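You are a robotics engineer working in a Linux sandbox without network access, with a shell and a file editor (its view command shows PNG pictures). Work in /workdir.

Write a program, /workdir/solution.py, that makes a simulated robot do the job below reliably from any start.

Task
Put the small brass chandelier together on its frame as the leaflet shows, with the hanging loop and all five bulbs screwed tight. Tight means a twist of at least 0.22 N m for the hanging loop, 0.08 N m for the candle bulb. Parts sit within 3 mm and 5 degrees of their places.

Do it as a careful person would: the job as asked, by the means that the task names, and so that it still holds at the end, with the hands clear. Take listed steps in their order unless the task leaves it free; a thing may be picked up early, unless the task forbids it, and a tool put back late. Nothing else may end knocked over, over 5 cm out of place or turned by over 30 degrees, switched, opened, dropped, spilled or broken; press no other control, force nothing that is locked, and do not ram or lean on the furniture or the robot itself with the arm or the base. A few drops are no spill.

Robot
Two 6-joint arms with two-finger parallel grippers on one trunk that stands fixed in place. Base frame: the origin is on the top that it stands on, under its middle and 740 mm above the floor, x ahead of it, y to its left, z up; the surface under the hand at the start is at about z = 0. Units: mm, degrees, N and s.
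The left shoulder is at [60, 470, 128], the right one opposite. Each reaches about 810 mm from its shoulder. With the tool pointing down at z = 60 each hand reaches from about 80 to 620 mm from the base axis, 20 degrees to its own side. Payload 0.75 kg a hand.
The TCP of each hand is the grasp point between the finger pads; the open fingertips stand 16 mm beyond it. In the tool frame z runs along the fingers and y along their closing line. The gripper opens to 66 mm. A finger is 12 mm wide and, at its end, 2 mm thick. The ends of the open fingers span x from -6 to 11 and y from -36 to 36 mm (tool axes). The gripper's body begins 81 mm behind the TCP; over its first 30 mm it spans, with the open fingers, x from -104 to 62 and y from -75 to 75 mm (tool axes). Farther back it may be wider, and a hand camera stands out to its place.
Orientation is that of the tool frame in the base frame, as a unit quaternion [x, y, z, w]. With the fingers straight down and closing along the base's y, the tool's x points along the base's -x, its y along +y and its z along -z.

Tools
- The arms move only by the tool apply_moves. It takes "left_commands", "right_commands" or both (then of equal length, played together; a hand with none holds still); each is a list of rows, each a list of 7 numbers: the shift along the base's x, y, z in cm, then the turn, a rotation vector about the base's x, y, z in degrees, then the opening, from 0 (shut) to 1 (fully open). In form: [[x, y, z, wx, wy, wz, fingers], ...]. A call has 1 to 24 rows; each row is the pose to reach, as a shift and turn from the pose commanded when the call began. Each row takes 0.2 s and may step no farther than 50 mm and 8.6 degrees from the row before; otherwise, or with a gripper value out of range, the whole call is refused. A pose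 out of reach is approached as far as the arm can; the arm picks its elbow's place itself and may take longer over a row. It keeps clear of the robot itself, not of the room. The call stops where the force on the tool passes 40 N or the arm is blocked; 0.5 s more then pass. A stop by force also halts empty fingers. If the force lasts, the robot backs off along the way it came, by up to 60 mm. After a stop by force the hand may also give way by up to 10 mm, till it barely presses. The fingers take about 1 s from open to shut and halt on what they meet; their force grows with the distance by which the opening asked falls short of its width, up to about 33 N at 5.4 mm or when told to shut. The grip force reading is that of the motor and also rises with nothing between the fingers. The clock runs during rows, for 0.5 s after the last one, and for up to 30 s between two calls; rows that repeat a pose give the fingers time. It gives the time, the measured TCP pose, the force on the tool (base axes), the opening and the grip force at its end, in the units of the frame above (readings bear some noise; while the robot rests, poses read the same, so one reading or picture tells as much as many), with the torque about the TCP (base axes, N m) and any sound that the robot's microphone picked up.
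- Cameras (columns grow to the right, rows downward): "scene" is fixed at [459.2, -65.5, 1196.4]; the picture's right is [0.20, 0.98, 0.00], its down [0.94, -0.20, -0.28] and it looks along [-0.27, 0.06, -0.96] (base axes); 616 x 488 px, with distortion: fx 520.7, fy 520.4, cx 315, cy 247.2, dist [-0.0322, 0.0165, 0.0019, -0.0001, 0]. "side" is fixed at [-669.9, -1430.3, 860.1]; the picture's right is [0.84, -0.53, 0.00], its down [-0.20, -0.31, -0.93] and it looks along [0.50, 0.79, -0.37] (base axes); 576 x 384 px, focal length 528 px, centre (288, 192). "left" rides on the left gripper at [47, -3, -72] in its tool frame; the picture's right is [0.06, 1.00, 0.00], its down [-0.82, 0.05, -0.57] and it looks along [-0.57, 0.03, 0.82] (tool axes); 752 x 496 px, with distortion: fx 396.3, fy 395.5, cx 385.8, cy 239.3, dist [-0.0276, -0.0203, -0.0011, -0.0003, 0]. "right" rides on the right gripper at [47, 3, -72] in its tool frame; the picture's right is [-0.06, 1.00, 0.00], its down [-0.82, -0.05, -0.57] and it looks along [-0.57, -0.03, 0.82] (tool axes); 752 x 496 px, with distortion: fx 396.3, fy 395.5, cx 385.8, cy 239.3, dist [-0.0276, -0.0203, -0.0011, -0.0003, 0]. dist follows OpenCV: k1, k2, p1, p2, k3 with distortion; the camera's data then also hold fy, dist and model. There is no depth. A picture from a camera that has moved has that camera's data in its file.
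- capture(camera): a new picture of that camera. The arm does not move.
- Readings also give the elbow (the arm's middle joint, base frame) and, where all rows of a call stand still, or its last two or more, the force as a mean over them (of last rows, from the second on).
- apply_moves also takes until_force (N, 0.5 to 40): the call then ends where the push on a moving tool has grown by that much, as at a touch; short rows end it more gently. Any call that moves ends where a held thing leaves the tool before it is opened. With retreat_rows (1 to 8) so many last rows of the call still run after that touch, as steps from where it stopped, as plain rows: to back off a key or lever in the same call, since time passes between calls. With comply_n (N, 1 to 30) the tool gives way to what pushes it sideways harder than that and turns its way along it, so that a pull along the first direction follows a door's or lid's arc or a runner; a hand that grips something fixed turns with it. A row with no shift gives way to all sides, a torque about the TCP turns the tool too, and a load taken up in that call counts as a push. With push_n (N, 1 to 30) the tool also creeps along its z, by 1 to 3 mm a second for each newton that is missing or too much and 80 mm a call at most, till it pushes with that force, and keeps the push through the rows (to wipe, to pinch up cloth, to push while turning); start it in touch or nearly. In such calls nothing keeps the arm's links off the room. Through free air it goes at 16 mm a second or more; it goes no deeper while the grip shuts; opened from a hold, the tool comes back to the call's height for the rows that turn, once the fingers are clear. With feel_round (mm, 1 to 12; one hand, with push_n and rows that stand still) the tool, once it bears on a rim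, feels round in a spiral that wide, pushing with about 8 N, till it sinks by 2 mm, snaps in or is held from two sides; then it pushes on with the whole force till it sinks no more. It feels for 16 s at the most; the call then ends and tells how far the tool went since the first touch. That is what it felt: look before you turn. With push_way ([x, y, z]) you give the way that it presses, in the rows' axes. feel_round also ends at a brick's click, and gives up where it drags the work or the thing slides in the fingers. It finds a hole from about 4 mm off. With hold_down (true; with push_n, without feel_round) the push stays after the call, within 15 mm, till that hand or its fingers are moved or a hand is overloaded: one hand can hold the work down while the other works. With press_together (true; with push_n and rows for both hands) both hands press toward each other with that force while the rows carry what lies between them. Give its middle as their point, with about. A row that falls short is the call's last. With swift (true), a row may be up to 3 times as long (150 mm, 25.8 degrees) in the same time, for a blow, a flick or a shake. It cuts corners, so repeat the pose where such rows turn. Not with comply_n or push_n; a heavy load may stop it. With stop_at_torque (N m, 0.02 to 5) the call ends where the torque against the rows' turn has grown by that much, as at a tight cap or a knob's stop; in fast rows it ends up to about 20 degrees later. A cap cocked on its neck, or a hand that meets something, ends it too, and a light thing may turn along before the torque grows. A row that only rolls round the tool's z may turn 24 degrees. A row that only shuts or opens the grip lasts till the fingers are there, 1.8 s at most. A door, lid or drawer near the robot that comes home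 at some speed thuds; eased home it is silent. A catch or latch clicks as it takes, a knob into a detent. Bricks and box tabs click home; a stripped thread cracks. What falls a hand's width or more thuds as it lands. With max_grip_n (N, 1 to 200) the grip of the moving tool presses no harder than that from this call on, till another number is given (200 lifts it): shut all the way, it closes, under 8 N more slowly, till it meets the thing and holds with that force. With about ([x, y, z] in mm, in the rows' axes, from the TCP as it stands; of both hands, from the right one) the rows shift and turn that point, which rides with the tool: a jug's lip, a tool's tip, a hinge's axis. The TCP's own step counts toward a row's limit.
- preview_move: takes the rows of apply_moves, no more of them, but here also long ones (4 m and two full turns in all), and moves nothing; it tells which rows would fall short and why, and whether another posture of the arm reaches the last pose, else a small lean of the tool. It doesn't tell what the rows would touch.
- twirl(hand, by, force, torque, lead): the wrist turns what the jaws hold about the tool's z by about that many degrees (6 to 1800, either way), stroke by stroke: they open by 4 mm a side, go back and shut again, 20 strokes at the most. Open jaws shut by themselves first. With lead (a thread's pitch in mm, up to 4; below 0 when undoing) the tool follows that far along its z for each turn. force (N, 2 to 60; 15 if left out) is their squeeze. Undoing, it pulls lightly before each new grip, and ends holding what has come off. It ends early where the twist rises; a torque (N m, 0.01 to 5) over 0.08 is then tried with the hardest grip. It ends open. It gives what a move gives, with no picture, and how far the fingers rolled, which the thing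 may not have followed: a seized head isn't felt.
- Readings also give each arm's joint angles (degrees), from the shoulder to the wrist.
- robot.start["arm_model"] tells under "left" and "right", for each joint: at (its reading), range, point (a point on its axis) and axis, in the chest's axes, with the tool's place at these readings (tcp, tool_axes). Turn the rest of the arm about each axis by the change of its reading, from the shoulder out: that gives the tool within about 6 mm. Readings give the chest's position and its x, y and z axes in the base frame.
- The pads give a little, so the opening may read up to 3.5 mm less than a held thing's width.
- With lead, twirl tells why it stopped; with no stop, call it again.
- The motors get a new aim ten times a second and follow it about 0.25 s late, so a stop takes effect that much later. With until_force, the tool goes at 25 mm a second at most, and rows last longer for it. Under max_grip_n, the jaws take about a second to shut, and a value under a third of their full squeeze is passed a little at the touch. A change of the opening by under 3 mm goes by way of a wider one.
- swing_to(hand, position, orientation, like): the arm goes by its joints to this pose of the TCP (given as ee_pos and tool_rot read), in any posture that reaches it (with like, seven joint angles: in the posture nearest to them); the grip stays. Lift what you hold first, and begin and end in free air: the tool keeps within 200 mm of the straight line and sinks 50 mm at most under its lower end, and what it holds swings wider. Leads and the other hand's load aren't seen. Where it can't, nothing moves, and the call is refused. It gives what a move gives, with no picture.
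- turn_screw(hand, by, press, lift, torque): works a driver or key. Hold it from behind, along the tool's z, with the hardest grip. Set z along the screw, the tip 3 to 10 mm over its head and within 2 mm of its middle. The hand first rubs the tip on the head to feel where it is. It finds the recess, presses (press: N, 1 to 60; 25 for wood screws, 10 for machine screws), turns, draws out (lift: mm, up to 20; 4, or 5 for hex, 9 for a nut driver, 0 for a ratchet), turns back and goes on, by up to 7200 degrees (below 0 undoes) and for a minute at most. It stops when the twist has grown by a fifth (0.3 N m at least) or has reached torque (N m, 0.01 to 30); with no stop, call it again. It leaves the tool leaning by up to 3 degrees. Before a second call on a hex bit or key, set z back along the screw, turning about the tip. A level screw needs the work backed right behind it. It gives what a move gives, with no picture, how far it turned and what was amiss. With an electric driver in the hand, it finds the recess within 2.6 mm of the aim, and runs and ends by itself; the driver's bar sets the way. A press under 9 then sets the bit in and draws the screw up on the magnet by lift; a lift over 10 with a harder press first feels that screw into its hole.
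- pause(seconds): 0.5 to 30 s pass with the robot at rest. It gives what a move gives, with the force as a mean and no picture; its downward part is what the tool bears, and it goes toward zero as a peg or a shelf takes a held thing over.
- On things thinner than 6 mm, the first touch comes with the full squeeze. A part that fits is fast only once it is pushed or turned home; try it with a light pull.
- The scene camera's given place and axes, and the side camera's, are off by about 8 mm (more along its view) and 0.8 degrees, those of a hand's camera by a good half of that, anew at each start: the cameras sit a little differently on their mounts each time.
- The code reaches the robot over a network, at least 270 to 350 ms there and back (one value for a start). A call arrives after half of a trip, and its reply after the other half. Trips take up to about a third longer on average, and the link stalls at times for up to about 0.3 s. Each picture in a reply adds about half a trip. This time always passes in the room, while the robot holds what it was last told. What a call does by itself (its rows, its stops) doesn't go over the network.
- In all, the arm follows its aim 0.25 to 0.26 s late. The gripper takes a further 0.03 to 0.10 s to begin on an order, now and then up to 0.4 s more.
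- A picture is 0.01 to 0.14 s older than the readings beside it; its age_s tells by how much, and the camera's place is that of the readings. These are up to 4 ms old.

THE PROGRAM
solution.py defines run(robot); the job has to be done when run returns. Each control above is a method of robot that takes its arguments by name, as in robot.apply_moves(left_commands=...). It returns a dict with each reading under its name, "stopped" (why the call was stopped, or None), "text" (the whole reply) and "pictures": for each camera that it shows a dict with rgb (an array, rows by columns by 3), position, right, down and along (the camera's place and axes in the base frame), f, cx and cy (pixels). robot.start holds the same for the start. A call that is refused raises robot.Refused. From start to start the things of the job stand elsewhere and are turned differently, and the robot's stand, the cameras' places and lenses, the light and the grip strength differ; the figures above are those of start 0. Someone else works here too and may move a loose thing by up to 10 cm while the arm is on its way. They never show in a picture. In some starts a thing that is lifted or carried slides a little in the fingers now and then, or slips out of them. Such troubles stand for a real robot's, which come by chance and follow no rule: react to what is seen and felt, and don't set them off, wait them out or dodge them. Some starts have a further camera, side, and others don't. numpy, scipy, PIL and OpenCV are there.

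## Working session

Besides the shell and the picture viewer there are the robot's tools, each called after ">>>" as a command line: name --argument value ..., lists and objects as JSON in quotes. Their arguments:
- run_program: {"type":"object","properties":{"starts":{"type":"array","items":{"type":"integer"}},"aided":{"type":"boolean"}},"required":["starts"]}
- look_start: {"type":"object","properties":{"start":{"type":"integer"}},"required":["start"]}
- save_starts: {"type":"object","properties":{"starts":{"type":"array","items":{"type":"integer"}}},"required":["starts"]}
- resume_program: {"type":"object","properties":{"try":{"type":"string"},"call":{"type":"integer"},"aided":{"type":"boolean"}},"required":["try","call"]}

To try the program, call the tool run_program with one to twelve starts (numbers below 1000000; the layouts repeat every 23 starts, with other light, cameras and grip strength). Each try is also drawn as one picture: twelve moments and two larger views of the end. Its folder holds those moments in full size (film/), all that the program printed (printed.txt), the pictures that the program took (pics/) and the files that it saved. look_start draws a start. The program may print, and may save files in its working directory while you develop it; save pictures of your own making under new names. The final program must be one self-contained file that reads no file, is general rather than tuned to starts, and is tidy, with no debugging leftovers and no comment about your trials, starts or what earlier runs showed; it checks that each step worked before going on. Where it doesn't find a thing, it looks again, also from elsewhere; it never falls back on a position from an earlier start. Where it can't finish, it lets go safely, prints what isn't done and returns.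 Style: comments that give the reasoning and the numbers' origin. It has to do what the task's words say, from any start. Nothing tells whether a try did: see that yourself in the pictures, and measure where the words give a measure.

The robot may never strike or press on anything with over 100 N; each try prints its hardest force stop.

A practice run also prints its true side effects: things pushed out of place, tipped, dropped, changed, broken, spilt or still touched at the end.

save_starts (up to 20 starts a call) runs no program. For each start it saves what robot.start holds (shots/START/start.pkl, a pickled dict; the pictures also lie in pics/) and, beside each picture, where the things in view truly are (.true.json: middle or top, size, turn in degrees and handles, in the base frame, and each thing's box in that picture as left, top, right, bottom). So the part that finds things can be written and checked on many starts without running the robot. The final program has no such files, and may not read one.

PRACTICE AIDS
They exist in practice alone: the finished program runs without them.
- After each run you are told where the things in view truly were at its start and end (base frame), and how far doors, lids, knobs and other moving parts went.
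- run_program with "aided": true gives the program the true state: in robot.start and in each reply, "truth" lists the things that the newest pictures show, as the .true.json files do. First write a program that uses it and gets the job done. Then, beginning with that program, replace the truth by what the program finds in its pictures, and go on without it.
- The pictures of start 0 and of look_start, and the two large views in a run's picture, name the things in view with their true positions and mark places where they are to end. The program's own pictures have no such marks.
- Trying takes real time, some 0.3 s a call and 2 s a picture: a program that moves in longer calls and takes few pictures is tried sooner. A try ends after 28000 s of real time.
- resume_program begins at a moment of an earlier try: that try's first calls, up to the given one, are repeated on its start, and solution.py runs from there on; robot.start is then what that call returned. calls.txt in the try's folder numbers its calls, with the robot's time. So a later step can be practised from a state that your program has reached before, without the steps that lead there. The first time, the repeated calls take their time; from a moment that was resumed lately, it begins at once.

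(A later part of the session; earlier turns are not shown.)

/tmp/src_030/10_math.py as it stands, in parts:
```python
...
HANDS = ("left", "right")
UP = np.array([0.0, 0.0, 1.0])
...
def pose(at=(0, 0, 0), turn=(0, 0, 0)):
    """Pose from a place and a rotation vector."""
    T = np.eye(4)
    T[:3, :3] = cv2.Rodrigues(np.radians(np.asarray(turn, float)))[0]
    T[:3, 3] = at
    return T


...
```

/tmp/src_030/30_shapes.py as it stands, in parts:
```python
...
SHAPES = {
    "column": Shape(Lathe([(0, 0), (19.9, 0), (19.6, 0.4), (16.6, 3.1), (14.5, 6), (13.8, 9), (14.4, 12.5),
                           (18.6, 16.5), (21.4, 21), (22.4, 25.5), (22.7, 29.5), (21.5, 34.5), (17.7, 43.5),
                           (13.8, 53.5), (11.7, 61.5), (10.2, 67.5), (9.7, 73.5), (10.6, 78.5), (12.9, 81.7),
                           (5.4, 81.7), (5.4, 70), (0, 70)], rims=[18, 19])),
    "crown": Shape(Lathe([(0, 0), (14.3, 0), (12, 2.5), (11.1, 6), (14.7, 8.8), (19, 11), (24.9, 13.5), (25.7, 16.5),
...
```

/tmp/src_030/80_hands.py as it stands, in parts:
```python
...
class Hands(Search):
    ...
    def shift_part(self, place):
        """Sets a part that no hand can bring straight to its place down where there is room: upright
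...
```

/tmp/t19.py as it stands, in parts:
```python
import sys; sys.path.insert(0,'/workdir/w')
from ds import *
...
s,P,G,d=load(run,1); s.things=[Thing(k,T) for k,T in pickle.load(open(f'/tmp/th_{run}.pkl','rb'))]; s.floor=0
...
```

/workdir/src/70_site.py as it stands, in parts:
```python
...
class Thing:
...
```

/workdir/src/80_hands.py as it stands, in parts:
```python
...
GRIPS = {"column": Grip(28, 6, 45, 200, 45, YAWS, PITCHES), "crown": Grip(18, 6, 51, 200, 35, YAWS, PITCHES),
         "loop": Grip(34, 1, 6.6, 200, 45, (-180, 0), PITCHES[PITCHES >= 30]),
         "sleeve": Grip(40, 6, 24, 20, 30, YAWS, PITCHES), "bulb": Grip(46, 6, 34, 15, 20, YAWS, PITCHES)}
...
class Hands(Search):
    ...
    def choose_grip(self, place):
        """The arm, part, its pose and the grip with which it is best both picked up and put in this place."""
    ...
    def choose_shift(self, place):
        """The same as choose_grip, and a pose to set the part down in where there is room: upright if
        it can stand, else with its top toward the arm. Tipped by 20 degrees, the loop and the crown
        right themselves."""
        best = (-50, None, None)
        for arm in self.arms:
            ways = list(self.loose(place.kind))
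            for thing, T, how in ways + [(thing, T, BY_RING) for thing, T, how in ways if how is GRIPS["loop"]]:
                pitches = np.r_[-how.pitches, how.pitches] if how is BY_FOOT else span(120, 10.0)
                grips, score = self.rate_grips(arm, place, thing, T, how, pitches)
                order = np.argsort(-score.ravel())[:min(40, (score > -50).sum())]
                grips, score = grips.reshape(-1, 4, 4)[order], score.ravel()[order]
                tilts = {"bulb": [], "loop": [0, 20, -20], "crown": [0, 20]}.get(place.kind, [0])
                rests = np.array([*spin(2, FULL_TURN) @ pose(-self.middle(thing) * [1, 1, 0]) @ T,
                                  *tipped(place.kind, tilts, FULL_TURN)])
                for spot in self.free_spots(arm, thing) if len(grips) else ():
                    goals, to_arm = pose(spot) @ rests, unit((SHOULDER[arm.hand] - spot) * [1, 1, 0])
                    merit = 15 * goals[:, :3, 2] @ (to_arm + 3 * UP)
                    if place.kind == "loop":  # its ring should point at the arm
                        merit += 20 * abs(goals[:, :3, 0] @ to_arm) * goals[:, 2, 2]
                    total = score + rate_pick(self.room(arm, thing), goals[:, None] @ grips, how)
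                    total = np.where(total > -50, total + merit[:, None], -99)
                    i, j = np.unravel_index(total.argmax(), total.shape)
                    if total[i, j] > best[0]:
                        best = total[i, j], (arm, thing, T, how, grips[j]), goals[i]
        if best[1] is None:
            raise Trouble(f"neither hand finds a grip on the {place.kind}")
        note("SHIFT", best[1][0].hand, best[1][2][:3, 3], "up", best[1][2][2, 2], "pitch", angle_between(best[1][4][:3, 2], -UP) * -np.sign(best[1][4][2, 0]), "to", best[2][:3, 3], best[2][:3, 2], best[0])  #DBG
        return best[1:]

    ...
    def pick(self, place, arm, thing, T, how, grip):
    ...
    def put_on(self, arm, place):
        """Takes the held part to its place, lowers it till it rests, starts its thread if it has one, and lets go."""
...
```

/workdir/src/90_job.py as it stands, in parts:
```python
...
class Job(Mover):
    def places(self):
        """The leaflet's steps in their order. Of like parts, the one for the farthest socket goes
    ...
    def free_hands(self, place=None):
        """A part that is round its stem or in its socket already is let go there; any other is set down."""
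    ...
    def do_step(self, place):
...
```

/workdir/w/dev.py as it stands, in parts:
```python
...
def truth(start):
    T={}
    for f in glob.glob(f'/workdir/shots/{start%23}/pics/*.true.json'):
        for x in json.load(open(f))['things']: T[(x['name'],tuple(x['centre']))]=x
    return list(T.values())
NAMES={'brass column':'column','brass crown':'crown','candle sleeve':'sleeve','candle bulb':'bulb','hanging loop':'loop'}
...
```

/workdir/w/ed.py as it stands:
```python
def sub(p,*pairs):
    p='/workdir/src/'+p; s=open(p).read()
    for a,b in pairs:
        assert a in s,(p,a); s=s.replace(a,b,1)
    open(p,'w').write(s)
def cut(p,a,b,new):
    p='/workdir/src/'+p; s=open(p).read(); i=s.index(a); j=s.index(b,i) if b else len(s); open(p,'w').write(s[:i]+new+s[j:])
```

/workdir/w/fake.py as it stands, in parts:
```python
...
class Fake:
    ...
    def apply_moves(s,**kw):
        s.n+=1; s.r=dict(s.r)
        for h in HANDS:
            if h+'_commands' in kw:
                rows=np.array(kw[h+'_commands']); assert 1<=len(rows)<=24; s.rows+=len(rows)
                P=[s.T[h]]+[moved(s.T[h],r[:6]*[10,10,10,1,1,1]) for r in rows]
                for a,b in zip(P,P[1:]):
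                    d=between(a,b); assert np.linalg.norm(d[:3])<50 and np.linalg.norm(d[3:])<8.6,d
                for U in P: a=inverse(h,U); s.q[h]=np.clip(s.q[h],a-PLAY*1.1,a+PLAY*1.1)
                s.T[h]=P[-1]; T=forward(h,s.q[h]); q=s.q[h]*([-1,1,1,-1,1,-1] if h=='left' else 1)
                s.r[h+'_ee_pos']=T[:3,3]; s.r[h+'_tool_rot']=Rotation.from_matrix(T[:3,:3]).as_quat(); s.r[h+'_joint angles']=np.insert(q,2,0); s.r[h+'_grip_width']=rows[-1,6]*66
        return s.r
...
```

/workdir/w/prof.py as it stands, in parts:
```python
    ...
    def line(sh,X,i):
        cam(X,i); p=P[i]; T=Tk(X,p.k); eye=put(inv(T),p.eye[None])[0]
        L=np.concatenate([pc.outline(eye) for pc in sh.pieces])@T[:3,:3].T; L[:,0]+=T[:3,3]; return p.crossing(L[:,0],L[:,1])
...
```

```bash
cd /workdir/w; export OMP_NUM_THREADS=1; python3 - <<'E'
from ed import *
sub('80_hands.py',("""                    merit = 15 * goals[:, :3, 2] @ (to_arm + 3 * UP)
""","""                    merit = 15 * abs(goals[:, :3, 2] @ np.cross(to_arm, UP)) + 60 * goals[:, 2, 2].clip(0) ** 2
"""),("else with its top toward the arm. Tipped by 20 degrees, the loop and the crown\n        right themselves.","else across the arm's line. Tipped by 20 degrees, the loop and the crown\n        right themselves."))
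E
python3 /tmp/t19.py 6 2 | cut -c1-150 | tail -5
cat > /tmp/t21.py <<'E'
import sys; sys.path.insert(0,'/workdir/w')
from fake import *
import dev; dev.note=lambda *a,**k: print('  ',*[round(x,2) if isinstance(x,float) else x for x in a])
st=13
class F2(Fake):
    w=45
    def apply_moves(s,**kw):
        r=Fake.apply_moves(s,**kw)
        for h in HANDS:
            if h+'_commands' in kw and kw[h+'_commands'][-1][6]==0: r[h+'_grip_width']=s.w-1; r[h+'_moment']=[0,0,.5]
        r['stopped']=None
        return r
R=F2(st); s=Job(R); s.frame=pose([300,10,0]); s.floor=0; s.frame_fixed=True
for t in truth(st):
    k=NAMES.get(t['name'],t['name'].split()[-1]); c=np.array(t['centre']); yaw=t.get('yaw',t.get('turn'))
    if abs(c[1])>540 or k not in SHAPES: continue
    s.things.append(Thing(k,pose([c[0],c[1],8 if k=='bulb' else 0],[0,0,yaw])))
s.spot=lambda a,t:True; s.sight_frame=lambda p:True; s.margin=lambda a:20
mh=s.measure_held
def m(a,p):
    if m.n==0:
        try: mh(a,p)
        except Trouble as e: print(e)
    m.n+=1; return 0
m.n=0; s.measure_held=m
s.is_home=lambda *a:True
PL=s.places()
for pl in PL[:1]:
    R.w=GRIPS[pl.kind].width; s.do_step(pl)
pl=PL[2]; R.w=6.6
w=s.choose_grip(pl); s.pick(pl,*w)
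try: s.put_on(w[0],pl)
except Trouble as e: print(e)
s.free_hands(pl)
s.shift_part(pl)
pl.thing=w[1]; w[1].place=pl; w[1].T=pl.seat; s.do_step(pl)
E
python3 /tmp/t21.py | cut -c1-150 | awk 'NR<22 || NR>48'; python3 -m pyflakes --version; python3 mk.py
```

```text
loop [ 254. -249.]
   GRIP hanging loop right [ 235.8  -267.72   12.69] up -0.19 pitch 80.0 depth 8.0 score 29.62
loop [ 388. -140.]
   SHIFT right [ 380.96 -164.64   12.69] up -0.19 pitch -100.0 to [ 287.1  -307.62   12.69] [ 0.49 -0.85 -0.19] 36.9
   GRIP hanging loop right [ 287.1  -307.62   12.69] up -0.19 pitch 80.0 depth 8.0 score 29.62
   GRIP column left [399. 141.   0.] up 1.0 pitch 45.0 depth 6.0 score 40.03
    shut 44 [ 0.66 -0.15  0.2  -0.   -0.13  0.03]
    held [ 0.7   0.24 -0.26 -0.34 -0.58] 241 0.1 est tilt 0.67
the column does not sit in the fingers as it should
    local [ 0.13  0.19 -0.04 -0.   -0.03  0.05] 165 0.16
      over [ 0.08 -0.17  8.58] tilt [0.01 0.15] F [-0.6 -0.7  0.1] w 44
      down [ 0.09 -0.55 -8.01] tilt [-0.    0.13] F [-0.6 -0.7  0.1] w 44
      home [   0.47   -3.4  -120.91] tilt [ 0.07 -0.03] F [-0.6 -0.7  0.1] w 44
   DONE column [  0.   0.   0.   0.   0. -30.]
   GRIP hanging loop left [401. 438.   0.] up 1.0 pitch 45.0 depth 1.0 score 42.5
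    shut 5.6 [-0.26  0.3  -0.52  0.05  0.09  0.03]
    local [ 0.12  0.1   0.15  0.02 -0.04  0.02] 115 0.09
      over [ 0.05 -0.26  7.13] tilt [ 0.01 -0.02] F [-0.6 -0.7  0.1] w 5.6
      down [-0.07 -0.56 -9.92] tilt [ 0.1  -0.22] F [-0.6 -0.7  0.1] w 5.6
      turned [ 0.74 -2.11 -9.74] tilt [-1.66 -0.24] F [-0.6 -0.7  0.1] w 5.6
    local [-0.04  0.01 -0.09  0.01  0.02 -0.01] 164 0.11
      over [ 0.28 -0.73  6.36] tilt [-0.01 -0.17] F [-0.6 -0.7  0.1] w 5.6
      down [ 0.06 -0.6  -9.31] tilt [ 0.05 -0.14] F [-0.6 -0.7  0.1] w 5.6
      turned [ 0.55 -2.22 -8.64] tilt [-1.57 -0.13] F [-0.6 -0.7  0.1] w 5.6
    local [ 0.02 -0.05 -0.01 -0.    0.01 -0.01] 162 0.11
      over [ 0.14 -0.71  7.05] tilt [ 0.01 -0.07] F [-0.6 -0.7  0.1] w 5.6
python3.13: No module named pyflakes
```

>>> run_program --starts '[12,13,15,3,4,5]' --aided true

```text
start 12: the program ran to its end; ended at 1799 s after 764 calls; force stops 0; side effects: none; picture: runs/031_start12/film.png
truly, at the start (base frame, mm): brass column middle [355.0, 242.0, 41.0], turned -99.0 degrees; brass crown middle [470.0, 293.0, 12.0], turned -80.0 degrees; candle sleeve middle [184.0, 364.0, 29.0], turned 120.0 degrees; candle sleeve middle [132.0, 306.0, 29.0], turned -104.0 degrees; candle sleeve middle [240.0, 322.0, 29.0], turned -117.0 degrees; candle sleeve middle [189.0, 293.0, 29.0], turned -118.0 degrees; candle sleeve middle [285.0, 224.0, 29.0], turned -58.0 degrees; hanging loop middle [336.0, 340.0, 27.0], turned -76.0 degrees; candle bulb middle [299.0, -314.0, 52.0], turned -52.0 degrees; candle bulb middle [340.0, -366.0, 52.0], turned -52.0 degrees; candle bulb middle [381.0, -418.0, 52.0], turned -52.0 degrees; candle bulb middle [371.0, -299.0, 52.0], turned -52.0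 degrees; candle bulb middle [412.0, -351.0, 52.0], turned -52.0 degrees; bulb holder middle [366.0, -346.0, 11.0], turned -52.0 degrees; leaflet middle [594.0, -196.0, 133.0], turned -91.0 degrees
truly, at the end (base frame, mm): brass column middle [351.0, 10.0, 127.0], turned -42.0 degrees; brass crown middle [350.0, 11.0, 180.0], turned 144.0 degrees; candle sleeve middle [305.0, 151.0, 123.0], turned -148.0 degrees; candle sleeve middle [201.0, 10.0, 123.0], turned -63.0 degrees; candle sleeve middle [305.0, -131.0, 123.0], turned -31.0 degrees; candle sleeve middle [470.0, 97.0, 123.0], turned 22.0 degrees; candle sleeve middle [470.0, -77.0, 123.0], turned -10.0 degrees; hanging loop middle [350.0, 10.0, 219.0], turned -66.0 degrees; candle bulb middle [304.0, -131.0, 182.0], turned 88.0 degrees; candle bulb middle [202.0, 10.0, 182.0], turned 106.0 degrees; candle bulb middle [470.0, 97.0, 182.0], turned -23.0 degrees; candle bulb middle [470.0, -77.0, 182.0], turned 115.0 degrees; candle bulb middle [304.0, 151.0, 182.0], turned -40.0 degrees; bulb holder middle [366.0, -346.0, 11.0], turned -52.0 degrees; tall side middle [320.0, 724.0, 51.0], turned 0.0 degrees
. ] 118 0.98 [k82] est-truth [0.4 1.9 0.3] tilt 0
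687  spot [-0.3 -0.4 -0.1 -0.4  0.1 -0. ] 200 0.91 [k83] est-truth [0.2 1.8 0.2] tilt 0
691  shut 31.8 [ 0.   1.7 -0.2 -0.1  0.2 -0.1] 
693  held [ 0.2 -0.2  0.  -0.2 -0.6] 146 0.95 est tilt 1.08 [k84] est-truth [0.9 1.7 0.2] tilt 0
695  held [-0.1  0.1  0.1  0.1  0.1] 145 0.89 est tilt 0.36 [k85] est-truth [-0.3  1.4  0.1] tilt 1
695  local [ 0.1 -0.1  0.2  0.   0.   0. ] 309 0.91 [k86]
700    over [0.  0.  6.8] tilt [-0.1  0.1] F [-0.2 -1.2 -2.2] w 31.8 
701    down [-0.3 -0.6 -6.2] tilt [0.1 0.1] F [-3.3 -4.3  7. ] w 31.8 
703    turned [-0.5  0.1 -6.6] tilt [ 0.3 -0.3] F [-5.9 -7.2  6.3] w 31.8 
704    pulled [ 0.4 -0.8 -6.4] tilt [-0.8  0.8] F [ -1.3  -3.7 -11.2] w 32.0 
707  stroke 330.0 right -37.5 0 
711  spot [ 0.1 -0.1 -0.3 -0.  -0.1  0. ] 91 0.97 [k87] est-truth [0.7 1.6 0.1] tilt 0
713  spot [ 0.3 -0.  -0.2  0.1 -0.3  0. ] 179 0.97 [k88] est-truth [ 0.7  1.5 -0.1] tilt 0
716   shut 32.1 [-0.4 -0.1 -0.1  0.2  0.1  0.2] [ 3. -5.  8.] 
718   swept -37.5 -352.23 [-0.4  0.  -2.3 -1.   0.5  0. ] [-2.1 -2.3 -0.5] [ 3. 33.  7.] 32.1 
724   shut 32.3 [-0.6 -0.2 -0.4 -0.   0.1  0.2] [-2.  0.  1.] 
726   swept -37.5 -352.27 [-0.4 -0.1 -2.4 -0.6  0.4  0. ] [ 1.7  2.2 -1.3] [1. 7. 3.] 32.3 
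732   shut 32.4 [-1.1 -0.4 -0.4 -0.1  0.2 -0.2] [-11.   4.   1.] 
734   swept -37.5 -352.45 [-0.5 -0.5 -2.3 -0.6  0.5  0. ] [-1.6 -0.8 -1.6] [11. 11.  2.] 32.4 
740   shut 31.9 [-0.8 -0.  -0.5 -0.1  0.2  0.1] [-16.   3.   2.] 
  STOP 741 stopped in row 10 (right hand): the torque grew by the amount asked; the commanded pose is now the measured one
742   swept -37.5 -106.87 [-0.6  0.3 -0.5  0.  -0.3 -0. ] [0.5 0.9 1. ] [ -9.   3. -16.] 31.9 
743    try 3 [ 16. -15.  18.] 31.9 -0.46 
744    try 6 [-3.  4. 17.] 32.1 -3.57 
745    try 9 [ 8. -6. 17.] 32.1 -6.83 
746    try 12 [-4. 10. 19.] 32.1 -9.26 
747    try 15 [-7. 16. 31.] 31.9 -11.8 
752   shut 31.9 [ 0.5  0.8 -0.5 -0.2  0.   1.3] [ 8. -1. -2.] 
  STOP 753 stopped in row 2 (right hand): the torque grew by the amount asked; the commanded pose is now the measured one
754   swept -37.5 -37.44 [ 0.2  0.6 -0.5 -0.2 -0.1 -0. ] [-0.8 -0.7  0.2] [  1.  -5. -18.] 32.6 
755    try 3 [-37. -13.  17.] 32.6 -0.62 
756    try 6 [-30.  -7.  26.] 32.6 -2.8 
757    try 9 [-2. -8. 48.] 32.5 -4.36 
761  spot [ 0.1 -0.   0.2 -0.  -0.1 -0. ] 93 0.96 [k89] est-truth [0.8 1.7 0. ] tilt 0
761 DONE bulb 5 [  0.1  -0.    0.2  -0.   -0.1 -41.8] 
The chandelier is put together.
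cpu 302 calls 764

start 13: the program ran to its end; ended at 649 s after 182 calls; force stops 0; side effects: none; picture: runs/031_start13/film.png
truly, at the start (base frame, mm): brass column middle [399.0, 141.0, 41.0], turned -53.0 degrees; brass crown middle [357.0, 280.0, 12.0], turned -100.0 degrees; candle sleeve middle [114.0, 285.0, 29.0], turned -108.0 degrees; candle sleeve middle [281.0, 336.0, 29.0], turned -96.0 degrees; candle sleeve middle [286.0, 234.0, 29.0], turned -60.0 degrees; candle sleeve middle [186.0, 282.0, 29.0], turned -124.0 degrees; candle sleeve middle [156.0, 203.0, 29.0], turned -115.0 degrees; hanging loop middle [401.0, 438.0, 27.0], turned -85.0 degrees; candle bulb middle [133.0, -209.0, 52.0], turned -65.0 degrees; candle bulb middle [160.0, -269.0, 52.0], turned -65.0 degrees; candle bulb middle [187.0, -329.0, 52.0], turned -65.0 degrees; candle bulb middle [206.0, -212.0, 52.0], turned -65.0 degrees; candle bulb middle [234.0, -272.0, 52.0], turned -65.0 degrees; leaflet middle [481.0, -244.0, 133.0], turned -99.0 degrees; bulb holder middle [190.0, -255.0, 11.0], turned -65.0 degrees
truly, at the end (base frame, mm): brass column middle [300.0, 11.0, 127.0], turned 28.0 degrees; brass crown middle [278.0, 305.0, 12.0], turned -110.0 degrees; candle sleeve middle [114.0, 285.0, 29.0], turned -108.0 degrees; candle sleeve middle [280.0, 342.0, 29.0], turned -99.0 degrees; candle sleeve middle [286.0, 234.0, 29.0], turned -60.0 degrees; candle sleeve middle [186.0, 282.0, 29.0], turned -124.0 degrees; candle sleeve middle [156.0, 203.0, 29.0], turned -115.0 degrees; hanging loop middle [401.0, 438.0, 27.0], turned -85.0 degrees; candle bulb middle [133.0, -209.0, 52.0], turned -65.0 degrees; candle bulb middle [160.0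, -269.0, 52.0], turned -65.0 degrees; candle bulb middle [187.0, -329.0, 52.0], turned -65.0 degrees; candle bulb middle [206.0, -212.0, 52.0], turned -65.0 degrees; candle bulb middle [234.0, -272.0, 52.0], turned -65.0 degrees; bulb holder middle [190.0, -255.0, 11.0], turned -65.0 degrees; leaflet middle [481.0, -244.0, 133.0], turned -99.0 degrees; tall side middle [270.0, 724.0, 51.0], turned 0.0 degrees
ound sleeve [283.7 333.9  28.6] up 1.0 score 0.55 269 0.84 
59 found sleeve [116.6 282.9  28.7] up 1.0 score 0.54 208 0.84 
59 found sleeve [157.7 201.   28.7] up 1.0 score 0.52 246 0.8 
59 found loop [404.2 435.8  26.2] up 1.0 score 0.39 154 0.77 
59 holder [ 191.4 -257.8   -0.4] 662 0.97 
59 leaflet off [0. 0. 0. 0. 0. 0.] 36.76 
59 GRIP column left [401.6 137.8  -0.5] up 1.0 pitch 45.0 depth 6.0 score 39.67 
62  spot [-0.4  0.1 -0.5 -0.1 -0.1 -0. ] 209 0.92 [k0] est-truth [ 2.1 -3.  -1.2] tilt 0
64  spot [-0.3  0.2 -0.1  0.1  0.1  0. ] 252 0.81 [k1] est-truth [ 1.8 -2.9 -1.3] tilt 0
68  shut 43.2 [ 0.6 -1.1 -0.5  0.1 -0.2 -0.1] 
70  held [-1.9  0.1 -2.1 -0.2 -0.2] 206 0.77 est tilt 1.16 [k2] est-truth [ 2.2 -2.4 -1.3] tilt 1
72  held [ 0.3 -0.1  0.1 -0.   0.2] 210 0.89 est tilt 0.96 [k3] est-truth [ 1.6 -2.2 -0.4] tilt 1
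72  local [-0.1  0.2 -0.   0.1 -0.  -0.1] 147 0.92 [k4]
75    over [ 0.4 -0.3  7.2] tilt [-0.   0.4] F [ 1.  -2.7 -0.9] w 43.0 
76    down [-0.6  1.  -5.8] tilt [0.2 0.3] F [ 0.3 -3.2  0.7] w 43.0 
77    home [  -1.3    0.  -113.8] tilt [-0.3  0.4] F [ 0.7 -2.9  0.7] w 42.9 
81  spot [ 0.3  0.3 -0.9 -0.1 -0.1  0. ] 164 0.91 [k5] est-truth [ 2.2 -3.1 -0.8] tilt 0
81 DONE column [ 0.3  0.3 -0.9 -0.1 -0.1 22.5] 
81 GRIP crown left [359.1 277.8  -0.3] up 1.0 pitch 35.0 depth 6.0 score 35.24 
84  spot [-0.5  0.1 -0.2 -0.7  0.1  0. ] 116 0.97 [k6] est-truth [ 1.6 -2.  -0.9] tilt 0
86  spot [ 0.2  0.   0.1  0.6 -0.1  0. ] 217 0.86 [k7] est-truth [ 1.7 -2.1 -0.8] tilt 0
90  shut 52.7 [ 1.1  0.   0.5  0.1 -0.1 -0.4] 
92  held [-1.8 -2.9 -7.1 -4.5 -4.1] 187 0.25 est tilt 6.15 [k8] est-truth [ 79.3 -28.6  54.5] tilt 176
crown: the crown does not sit in the fingers as it should
  STOP 93 stopped in row 1 (left hand): the held thing left the tool; the commanded pose is now the measured one
crown: the crown is not where it was
107 gone sleeve [283.6 333.9  -0.1] 302 0.36 
107 found sleeve [282.7 339.2  28.6] up 1.0 score 0.51 301 0.79 
crown: not found: crown
crown: neither hand finds a grip on the crown
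crown: neither hand finds a grip on the crown
crown: neither hand finds a grip on the crown
crown: neither hand finds a grip on the crown
crown: neither hand finds a grip on the crown
crown: neither hand finds a grip on the crown
crown: neither hand finds a grip on the crown
Stopped: the crown could not be fitted. Not done: crown, hanging loop, sleeve 1, sleeve 2, sleeve 3, sleeve 4, sleeve 5, bulb 1, bulb 2, bulb 3, bulb 4, bulb 5
cpu 862 calls 182

start 15: the program ran to its end; ended at 1797 s after 728 calls; force stops 0; side effects: none; picture: runs/031_start15/film.png
truly, at the start (base frame, mm): brass column middle [253.0, 203.0, 41.0], turned -89.0 degrees; brass crown middle [362.0, 287.0, 12.0], turned -102.0 degrees; candle sleeve middle [38.0, 347.0, 29.0], turned -53.0 degrees; candle sleeve middle [77.0, 209.0, 29.0], turned -119.0 degrees; candle sleeve middle [306.0, 134.0, 29.0], turned -66.0 degrees; candle sleeve middle [246.0, 362.0, 29.0], turned -89.0 degrees; candle sleeve middle [294.0, 306.0, 29.0], turned -107.0 degrees; hanging loop middle [249.0, 420.0, 27.0], turned -76.0 degrees; candle bulb middle [65.0, -173.0, 52.0], turned -64.0 degrees; candle bulb middle [94.0, -232.0, 52.0], turned -64.0 degrees; candle bulb middle [124.0, -291.0, 52.0], turned -64.0 degrees; candle bulb middle [139.0, -173.0, 52.0], turned -64.0 degrees; candle bulb middle [168.0, -232.0, 52.0], turned -64.0 degrees; leaflet middle [457.0, -236.0, 133.0], turned -77.0 degrees
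truly, at the end (base frame, mm): brass column middle [300.0, 10.0, 127.0], turned -104.0 degrees; brass crown middle [300.0, 10.0, 180.0], turned -117.0 degrees; candle sleeve middle [255.0, 150.0, 123.0], turned -163.0 degrees; candle sleeve middle [420.0, -77.0, 123.0], turned -129.0 degrees; candle sleeve middle [152.0, 10.0, 123.0], turned 44.0 degrees; candle sleeve middle [420.0, 97.0, 123.0], turned 86.0 degrees; candle sleeve middle [254.0, -130.0, 123.0], turned -8.0 degrees; hanging loop middle [300.0, 10.0, 219.0], turned 110.0 degrees; candle bulb middle [420.0, 97.0, 182.0], turned -20.0 degrees; candle bulb middle [254.0, -131.0, 182.0], turned 157.0 degrees; candle bulb middle [420.0, -77.0, 182.0], turned 50.0 degrees; candle bulb middle [254.0, 151.0, 182.0], turned -62.0 degrees; candle bulb middle [152.0, 10.0, 182.0], turned -169.0 degrees; leaflet middle [475.0, -245.0, 133.0], turned -102.0 degrees; bulb holder middle [123.0, -218.0, 11.0], turned -64.0 degrees
 3.7] [-16.  12.  -5.] 32.0 
655    try 3 [ 13. -21.  43.] 32.0 0.0 
656    try 6 [ 0.  1. 62.] 32.1 -1.24 
660  spot [-0.1  0.1 -0.4  0.1  0.1 -0. ] 83 0.94 [k81] est-truth [-1.6 -2.2 -0.6] tilt 0
660 DONE bulb 4 [ -0.1   0.1  -0.4   0.1   0.1 -40.6] 
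660 GRIP bulb 5 right [  91.3 -233.5    8. ] up 1.0 pitch 20.0 depth 6.0 score 43.0 
663  spot [-0.4 -0.8  0.4 -0.  -0.1  0. ] 115 0.92 [k82] est-truth [-3.2 -2.2  0.3] tilt 0
665  spot [-0.4  0.2 -0.7  0.1  0.1 -0. ] 173 0.92 [k83] est-truth [-3.5 -2.1 -0.4] tilt 0
668  shut 32.3 [-2.5 -0.4 -0.8  0.2  0.1  0.5] 
670  held [-1.1  0.4 -0.4  0.2 -0.5] 150 0.88 est tilt 0.73 [k84] est-truth [-3.5 -1.7 -0.2] tilt 1
672  held [ 0.4 -0.  -0.1  0.2 -0.2] 146 0.86 est tilt 0.46 [k85] est-truth [-2.6 -3.3 -0.6] tilt 1
672  local [ 0.2  0.1 -0.1  0.   0.  -0. ] 232 0.93 [k86]
673    over [-0.2 -0.8  9. ] tilt [-0.  -0.2] F [-0.6  0.7  1.7] w 32.3 
674    down [-0.1 -0.1 -5.8] tilt [-0.  -0.1] F [-3.3 -3.1  8.8] w 32.3 
676    turned [-0.3  0.1 -6.6] tilt [ 0.4 -0.2] F [-3.4 -5.5  4.2] w 32.3 
677    pulled [ 0.9 -0.1 -6. ] tilt [-1.1 -0. ] F [  0.1  -1.3 -13.4] w 32.3 
680  stroke 337.5 right -22.5 0 
684  spot [ 0.  -0.  -0.2 -0.1 -0.1  0. ] 82 0.93 [k87] est-truth [-2.4 -2.6  0.1] tilt 0
686  spot [ 0.4 -0.1 -0.2  0.4 -0.2  0. ] 165 0.98 [k88] est-truth [-2.1 -3.  -0.1] tilt 0
691   shut 31.7 [-0.7 -0.4  1.1  0.  -0.1 -0.1] [-19.   0.   2.] 
693   swept -22.5 -344.68 [-0.  -0.4 -1.3 -0.2  0.6  0. ] [0.9 1.7 1. ] [-6. 10.  5.] 31.7 
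699   shut 32.4 [-0.2  0.2 -0.2  0.  -0.1  0. ] [-3.  6.  1.] 
701   swept -22.5 -344.64 [-0.3  0.5 -2.6 -0.2  0.4  0. ] [ 2.   3.8 -0.7] [1. 1. 2.] 32.4 
707   shut 32.5 [-0.8 -0.3 -0.7  0.2 -0.1  0.2] [-5. 11.  0.] 
709   swept -22.5 -344.65 [-0.1 -0.  -2.9 -0.8  0.9  0. ] [-1.7 -1.7  2.4] [-17.  41.   5.] 32.5 
715   shut 31.6 [-0.2  0.2 -0.1  0.  -0.3  0.1] [-11.  -2.   1.] 
  STOP 716 stopped in row 7 (right hand): the torque grew by the amount asked; the commanded pose is now the measured one
717   swept -22.5 -69.71 [-0.2 -0.  -0.6  0.1 -0.2 -0. ] [ 0.3  2.  -0.3] [-14.   2. -14.] 31.6 
718    try 3 [ -3. -15.  17.] 31.6 -0.23 
719    try 6 [ 21. -12.  15.] 31.6 -3.68 
720    try 9 [ -1. -10.  23.] 31.6 -6.09 
721    try 12 [ 3.  3. 35.] 31.7 -8.62 
722    try 15 [-6.  5. 49.] 31.7 -10.34 
726  spot [-0.4 -0.3  0.1 -0.1  0.1  0. ] 84 0.96 [k89] est-truth [-2.7 -2.9 -0.1] tilt 0
726 DONE bulb 5 [ -0.4  -0.3   0.1  -0.1   0.  -80. ] 
The chandelier is put together.
cpu 338 calls 728

start 3: the program ran to its end; ended at 1765 s after 741 calls; force stops 0; side effects: none; picture: runs/031_start3/film.png
truly, at the start (base frame, mm): brass column middle [322.0, 169.0, 41.0], turned -76.0 degrees; brass crown middle [413.0, 252.0, 12.0], turned -84.0 degrees; candle sleeve middle [248.0, 440.0, 29.0], turned -61.0 degrees; candle sleeve middle [106.0, 275.0, 29.0], turned -83.0 degrees; candle sleeve middle [87.0, 135.0, 29.0], turned -128.0 degrees; candle sleeve middle [316.0, 333.0, 29.0], turned -99.0 degrees; candle sleeve middle [228.0, 238.0, 29.0], turned -60.0 degrees; hanging loop middle [305.0, 461.0, 27.0], turned -60.0 degrees; candle bulb middle [306.0, -157.0, 52.0], turned -100.0 degrees; candle bulb middle [295.0, -222.0, 52.0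], turned -100.0 degrees; candle bulb middle [283.0, -287.0, 52.0], turned -100.0 degrees; candle bulb middle [365.0, -201.0, 52.0], turned -100.0 degrees; candle bulb middle [354.0, -266.0, 52.0], turned -100.0 degrees; bulb holder middle [327.0, -228.0, 11.0], turned -100.0 degrees; leaflet middle [541.0, -288.0, 133.0], turned -87.0 degrees
truly, at the end (base frame, mm): brass column middle [300.0, 9.0, 127.0], turned 60.0 degrees; brass crown middle [301.0, 10.0, 180.0], turned -62.0 degrees; candle sleeve middle [420.0, 97.0, 123.0], turned -44.0 degrees; candle sleeve middle [255.0, 151.0, 123.0], turned 86.0 degrees; candle sleeve middle [420.0, -77.0, 123.0], turned -164.0 degrees; candle sleeve middle [254.0, -131.0, 123.0], turned -33.0 degrees; candle sleeve middle [152.0, 10.0, 123.0], turned 47.0 degrees; hanging loop middle [300.0, 10.0, 219.0], turned 177.0 degrees; candle bulb middle [152.0, 10.0, 182.0], turned -174.0 degrees; candle bulb middle [420.0, -77.0, 182.0], turned -98.0 degrees; candle bulb middle [420.0, 97.0, 182.0], turned -109.0 degrees; candle bulb middle [254.0, -131.0, 182.0], turned 47.0 degrees; candle bulb middle [254.0, 151.0, 182.0], turned -73.0 degrees; bulb holder middle [327.0, -228.0, 11.0], turned -100.0 degrees; leaflet middle [541.0, -288.0, 133.0], turned -87.0 degrees; tall side middle [270.0, 724.0, 51.0], turned 0.0 degrees
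t 60.0 -19.3 [ 1.2 -0.2 -0.4  0.5 -0.   0. ] [0.3 1.2 2.6] [-32.  13.  -2.] 32.5 
662    try 3 [ 33. -15.  33.] 32.5 -0.45 
663    try 6 [11. -8. 41.] 32.7 -2.9 
667  spot [-0.3  0.2 -0.5  0.   0.   0. ] 91 0.91 [k82] est-truth [-0.2  0.4 -0.6] tilt 0
667 DONE bulb 4 [ -0.3   0.2  -0.5   0.    0.  -22.2] 
667 GRIP bulb 5 right [ 367.2 -199.2    7.9] up 1.0 pitch 20.0 depth 6.0 score 43.0 
671  spot [-0.5  0.9  0.6 -0.1  0.   0. ] 118 0.97 [k83] est-truth [1.7 2.9 0.4] tilt 0
673  spot [ 0.1 -0.6 -0.4 -0.2  0.1  0. ] 189 0.96 [k84] est-truth [ 1.8  2.5 -0.1] tilt 0
677  shut 32.5 [ 1.  -0.7  1.2 -0.1 -0.1 -0.2] 
679  held [ 0.2  0.8 -0.7 -0.2 -0.6] 147 0.91 est tilt 1.44 [k85] est-truth [ 1.6  2.9 -0. ] tilt 0
681  held [-0.   0.   0.1  0.1  0.1] 147 0.86 est tilt 0.46 [k86] est-truth [ 0.8  0.2 -0.3] tilt 1
681  local [ 0.1 -0.2  0.1  0.   0.   0. ] 339 0.93 [k87]
684    over [0.4 0.6 6.3] tilt [-0.3 -0.1] F [1.  2.  0.4] w 32.5 
685    down [ 0.3  0.2 -5.9] tilt [ 0.4 -0.1] F [ 0.3 -1.1  5.9] w 32.5 
687    turned [-0.8  0.7 -7.1] tilt [ 0.5 -0.8] F [-2.1 -4.4  3.2] w 32.4 
688    pulled [ 0.7 -0.1 -6.7] tilt [-0.9  0. ] F [  1.5   1.1 -15.9] w 32.4 
691  stroke 330.0 right -30.0 0 
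695  spot [ 0.   0.1  0.2 -0.2 -0.1 -0. ] 89 0.91 [k88] est-truth [1.4 1.5 0.6] tilt 0
697  spot [-0.1 -0.  -0.4  0.1  0.1 -0. ] 173 0.96 [k89] est-truth [1.4 1.4 0.2] tilt 0
702   shut 32.8 [ 0.2 -0.   0.6  0.5 -0.1 -0. ] [ 2. 19.  2.] 
704   swept -30.0 -344.71 [ 0.3 -0.1 -1.4 -0.9  0.7  0. ] [-0.9 -1.2  1.7] [-6. 14.  3.] 32.8 
713   shut 32.0 [ 0.8  0.4  0.8  0.1 -0.   0.3] [ 0. -9.  2.] 
715   swept -30.0 -344.36 [ 0.3  0.8 -1.4 -0.2 -0.  -0. ] [1.7 3.2 7.7] [-13.  14.   6.] 32.1 
721   shut 32.5 [-0.3 -0.4 -1.3 -0.1  0.1  0.2] [-15.  -7.  -1.] 
723   swept -30.0 -344.36 [ 0.3 -0.2 -3.4 -0.6  0.4  0. ] [ 0.4  0.6 -5.5] [-2. 10.  1.] 32.5 
729   shut 31.9 [ 0.1 -0.2 -1.5  0.   0.1  0.2] [-13.   7.   3.] 
  STOP 730 stopped in row 10 (right hand): the torque grew by the amount asked; the commanded pose is now the measured one
731   swept -30.0 -100.19 [-0.1  0.4 -2.  -0.1 -0.2 -0. ] [0.8 1.4 2.4] [-17.  11. -16.] 31.9 
732    try 3 [ 0. -3. 19.] 31.7 -0.22 
733    try 6 [-4. -9. 17.] 32.1 -3.42 
734    try 9 [ 12. -16.  55.] 31.8 -3.79 
735    try 12 [-7. 11. 52.] 32.4 -7.13 
739  spot [-0.2  0.2 -0.2  0.1  0.  -0. ] 91 0.95 [k90] est-truth [ 1.3  1.4 -0.3] tilt 0
739 DONE bulb 5 [  -0.2    0.2   -0.2    0.     0.1 -107.3] 
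The chandelier is put together.
cpu 320 calls 741

start 4: the program ran to its end; ended at 1817 s after 717 calls; force stops 0; side effects: none; picture: runs/031_start4/film.png
truly, at the start (base frame, mm): brass column middle [395.0, 188.0, 41.0], turned -64.0 degrees; brass crown middle [332.0, 353.0, 12.0], turned -105.0 degrees; candle sleeve middle [201.0, 436.0, 29.0], turned -111.0 degrees; candle sleeve middle [57.0, 282.0, 29.0], turned -71.0 degrees; candle sleeve middle [205.0, 167.0, 29.0], turned -111.0 degrees; candle sleeve middle [229.0, 338.0, 29.0], turned -82.0 degrees; candle sleeve middle [316.0, 216.0, 29.0], turned -78.0 degrees; hanging loop middle [328.0, 472.0, 27.0], turned -129.0 degrees; candle bulb middle [230.0, -206.0, 52.0], turned -97.0 degrees; candle bulb middle [222.0, -271.0, 52.0], turned -97.0 degrees; candle bulb middle [214.0, -337.0, 52.0], turned -97.0 degrees; candle bulb middle [292.0, -247.0, 52.0], turned -97.0 degrees; candle bulb middle [284.0, -312.0, 52.0], turned -97.0 degrees; bulb holder middle [255.0, -275.0, 11.0], turned -97.0 degrees; leaflet middle [525.0, -285.0, 133.0], turned -97.0 degrees
truly, at the end (base frame, mm): brass column middle [300.0, 10.0, 127.0], turned 72.0 degrees; brass crown middle [300.0, 10.0, 180.0], turned -155.0 degrees; candle sleeve middle [255.0, 151.0, 123.0], turned 116.0 degrees; candle sleeve middle [420.0, 97.0, 123.0], turned 73.0 degrees; candle sleeve middle [420.0, -77.0, 123.0], turned 165.0 degrees; candle sleeve middle [152.0, 10.0, 123.0], turned -41.0 degrees; candle sleeve middle [255.0, -131.0, 123.0], turned 27.0 degrees; hanging loop middle [300.0, 10.0, 219.0], turned 169.0 degrees; candle bulb middle [254.0, -131.0, 182.0], turned -160.0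 degrees; candle bulb middle [152.0, 10.0, 182.0], turned 61.0 degrees; candle bulb middle [254.0, 151.0, 182.0], turned -117.0 degrees; candle bulb middle [420.0, -77.0, 182.0], turned 47.0 degrees; candle bulb middle [420.0, 97.0, 182.0], turned -120.0 degrees; bulb holder middle [254.0, -276.0, 11.0], turned -96.0 degrees; leaflet middle [525.0, -285.0, 133.0], turned -97.0 degrees; tall side middle [270.0, 724.0, 51.0], turned 0.0 degrees
rew by the amount asked; the commanded pose is now the measured one
648   swept 60.0 -17.78 [-0.5  0.1  2.1  0.3 -0.1  0. ] [0.2 1.1 0.8] [-11.   2.  -4.] 32.3 
649    try 3 [-20.  13.  47.] 32.0 -0.23 
650    try 6 [ 11. -14.  74.] 32.2 -1.51 
654  spot [-0.2 -0.2  0.1 -0.   0.   0. ] 88 0.94 [k84] est-truth [-4.8 -1.3 -0.1] tilt 0
654 DONE bulb 4 [ -0.2  -0.2   0.1  -0.    0.  -19.3] 
654 GRIP bulb 5 right [ 224.7 -207.4    8. ] up 1.0 pitch 20.0 depth 6.0 score 43.0 
657  spot [-0.4 -1.7  0.9  0.1 -0.  -0. ] 114 1.0 [k85] est-truth [-4.7 -2.1  0.7] tilt 0
659  spot [-0.3  0.7 -0.5  0.3  0.   0. ] 174 0.93 [k86] est-truth [-4.9 -1.7  0.3] tilt 0
662  shut 32.3 [-1.2 -0.2 -1.7 -0.  -0.2  0.1] 
664  held [-0.1  1.3  0.6  0.9  1.6] 137 0.82 est tilt 1.5 [k87] est-truth [-5.  -1.8 -0.2] tilt 1
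666  held [ 0.5  0.1 -0.1  0.4 -0.9] 138 0.9 est tilt 1.02 [k88] est-truth [-5.5 -1.6 -0.4] tilt 1
666  local [-0.   0.   0.2 -0.   0.  -0. ] 464 0.92 [k89]
668    over [0.  0.1 5. ] tilt [-0.2  0. ] F [1.5 3.4 1. ] w 32.3 
669    down [ 0.3  0.  -6.3] tilt [ 0.3 -0. ] F [-0.6 -1.6  6.6] w 32.5 
671    turned [-0.6  0.6 -7.2] tilt [ 0.7 -0.3] F [-1.8 -4.5  3.6] w 32.2 
672    pulled [ 0.5 -0.  -6.8] tilt [-0.5  0.2] F [  1.7  -0.1 -12.7] w 32.2 
675  stroke 330.0 right -30.0 0 
679  spot [ 0.3 -0.2  0.2 -0.  -0.1 -0. ] 89 0.98 [k90] est-truth [-4.3 -1.3  0.5] tilt 0
681  spot [ 0.1 -0.2 -0.5  0.  -0.1  0. ] 168 0.9 [k91] est-truth [-4.3 -1.5  0. ] tilt 0
683   shut 32.2 [ 0.  -0.7 -0.9  0.1  0.2  0.4] [-19. -14.  -1.] 
685   swept -30.0 -344.39 [ 0.4 -0.7 -2.8 -1.2  0.7  0. ] [-1.3 -3.  -3.8] [-9. 12.  1.] 32.1 
691   shut 32.5 [ 0.4 -0.1  0.3  0.1  0.1  0.5] [ 2. 17.  0.] 
693   swept -30.0 -344.24 [ 0.1 -0.  -1.7 -0.3  0.1  0. ] [ 1.8  2.5 -0.4] [ 8. -6.  3.] 32.5 
699   shut 31.6 [ 0.1 -0.2 -1.   0.   0.4  0.3] [-5. -6.  3.] 
701   swept -30.0 -344.25 [ 0.3 -0.1 -3.2 -0.5  0.2  0. ] [1.4 4.6 0.6] [ 2. -9.  1.] 31.6 
707   shut 32.5 [1.1 0.2 0.  0.2 0.  0.3] [-25. -15.   2.] 
  STOP 708 stopped in row 11 (right hand): the torque grew by the amount asked; the commanded pose is now the measured one
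709   swept -30.0 -110.62 [ 1.  -0.9 -0.5  0.1 -0.5 -0. ] [0.7 1.8 0.1] [-11.   7.  -3.] 32.5 
710    try 3 [ 29. -29.  36.] 32.5 -0.21 
711    try 6 [ 1. -3. 41.] 32.5 -2.79 
715  spot [ 0.  -0.5  0.5 -0.1 -0.2  0. ] 96 0.97 [k92] est-truth [-4.7 -1.5  0.3] tilt 0
715 DONE bulb 5 [   0.    -0.5    0.5    0.2   -0.2 -113.4] 
The chandelier is put together.
cpu 322 calls 717

start 5: the program ran to its end; ended at 1174 s after 395 calls; force stops 0; side effects: none; picture: runs/031_start5/film.png
truly, at the start (base frame, mm): brass column middle [308.0, 208.0, 41.0], turned -65.0 degrees; brass crown middle [356.0, 307.0, 12.0], turned -108.0 degrees; candle sleeve middle [46.0, 299.0, 29.0], turned -58.0 degrees; candle sleeve middle [123.0, 260.0, 29.0], turned -93.0 degrees; candle sleeve middle [295.0, 133.0, 29.0], turned -104.0 degrees; candle sleeve middle [156.0, 363.0, 29.0], turned -77.0 degrees; candle sleeve middle [188.0, 198.0, 29.0], turned -77.0 degrees; hanging loop middle [231.0, 441.0, 27.0], turned -80.0 degrees; candle bulb middle [258.0, -249.0, 52.0], turned -74.0 degrees; candle bulb middle [276.0, -313.0, 52.0], turned -74.0 degrees; candle bulb middle [295.0, -376.0, 52.0], turned -74.0 degrees; candle bulb middle [331.0, -263.0, 52.0], turned -74.0 degrees; candle bulb middle [349.0, -326.0, 52.0], turned -74.0 degrees; bulb holder middle [308.0, -303.0, 11.0], turned -74.0 degrees; leaflet middle [536.0, -262.0, 133.0], turned -98.0 degrees
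truly, at the end (base frame, mm): brass column middle [300.0, 11.0, 127.0], turned 94.0 degrees; brass crown middle [300.0, 10.0, 180.0], turned 71.0 degrees; candle sleeve middle [420.0, 97.0, 123.0], turned 30.0 degrees; candle sleeve middle [254.0, -131.0, 123.0], turned 24.0 degrees; candle sleeve middle [152.0, 10.0, 123.0], turned 21.0 degrees; candle sleeve middle [236.0, -61.0, 12.0], turned -79.0 degrees; candle sleeve middle [419.0, -77.0, 123.0], turned -52.0 degrees; hanging loop middle [300.0, 10.0, 219.0], turned 98.0 degrees; candle bulb middle [258.0, -249.0, 52.0], turned -74.0 degrees; candle bulb middle [276.0, -313.0, 52.0], turned -74.0 degrees; candle bulb middle [295.0, -376.0, 52.0], turned -74.0 degrees; candle bulb middle [331.0, -263.0, 52.0], turned -74.0 degrees; candle bulb middle [349.0, -326.0, 52.0], turned -74.0 degrees; bulb holder middle [308.0, -303.0, 11.0], turned -74.0 degrees; leaflet middle [536.0, -262.0, 133.0], turned -98.0 degrees; tall side middle [270.0, 724.0, 51.0], turned 0.0 degrees
.  -0.1] 398 0.9 [k42]
313    over [-0.3  0.6  8.8] tilt [ 0.  -0.1] F [-0.4  0.8  0.5] w 23.2 
314    down [-2.8  2.8 -5. ] tilt [ 1.  -0.4] F [-0.4 -0.1  7.9] w 23.1 
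315    home [ -7.1   7.2 -55.6] tilt [ 0.9 -2. ] F [  5.3 -11.1   4.9] w 19.8 
  TEXT 317 heard: thud
319  spot [-1.7  1.6  0.1 -0.1 -0.1 -0. ] 61 0.33 [k43] est-truth [-90.2  72.6 109.8] tilt 90
330  inspect [ 0.1  0.3 -1.1  0.8  0.1  0. ] 4 392 0.17 
sleeve 4: the sleeve is not where it was
339  inspect [ 0.2  0.6 -0.8  0.7 -0.7 -0. ] 4 448 0.19 
368 found sleeve [231.4 -61.7  11.3] up 0.0 score 0.52 559 0.84 
368   not sleeve [253.2 -57.5  11.4] up 0.0 score 0.21 452 0.45 
368 GRIP sleeve 4 left [291.3 132.9  -0.1] up 1.0 pitch 25.0 depth 6.0 score 34.42 
371  spot [-0.6  0.1 -1.3  0.1  0.1  0. ] 147 0.88 [k44] est-truth [-4.2 -0.  -1.7] tilt 0
373  spot [-0.1 -0.1 -0.3  0.  -0.3 -0. ] 237 0.91 [k45] est-truth [-4.4 -0.2 -1.9] tilt 0
376  shut 23.2 [-0.8 -0.3 -2.6  0.1  0.2 -0.1] 
378  held [ 0.2  2.1 -0.  -0.1  0.4] 163 0.9 est tilt 0.55 [k46] est-truth [-4.5 -0.4 -1. ] tilt 1
380  held [-0.1  0.1  0.2  0.1  0.3] 163 0.87 est tilt 0.9 [k47] est-truth [-4.4 -1.  -1.9] tilt 1
380  local [-0.1 -0.2  0.2 -0.   0.   0. ] 450 0.95 [k48]
385    over [-0.7 -0.2  7.1] tilt [ 0.2 -0.2] F [-0.2  0.4 -1.8] w 23.2 
386    down [ 1.3  1.3 -1.3] tilt [-0.3 -0.8] F [-0.3  0.3  8.3] w 23.2 
  STOP 387 stopped in row 2 (left hand): it sank and bears again, or is held from two sides; the commanded pose is now the measured one
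  TEXT 387 the left tool went since the first touch: [4.0, -0.5, -40.5]
388    felt [ -1.8   2.3 -41.9] tilt [-1.8 -1.5] F [-0.2  0.3 -1.2] w 23.1 
389    home [ -2.    1.5 -59.6] tilt [-0.1 -0.3] F [ 0.2 -0.4  5.6] w 23.1 
393  spot [-0.  -0.3 -0.7 -0.4 -0.2 -0. ] 150 0.89 [k49] est-truth [-4.6 -0.1 -2. ] tilt 0
393 DONE sleeve 4 [  -0.    -0.3   -0.7   -0.    -0.6 -112.5] 
sleeve 5: neither hand finds a grip on the sleeve
sleeve 5: neither hand finds a grip on the sleeve
sleeve 5: neither hand finds a grip on the sleeve
sleeve 5: neither hand finds a grip on the sleeve
sleeve 5: neither hand finds a grip on the sleeve
sleeve 5: neither hand finds a grip on the sleeve
sleeve 5: neither hand finds a grip on the sleeve
sleeve 5: neither hand finds a grip on the sleeve
sleeve 5: neither hand finds a grip on the sleeve
sleeve 5: neither hand finds a grip on the sleeve
Stopped: the sleeve 5 could not be fitted. Not done: sleeve 5, bulb 1, bulb 2, bulb 3, bulb 4, bulb 5
cpu 474 calls 395
```

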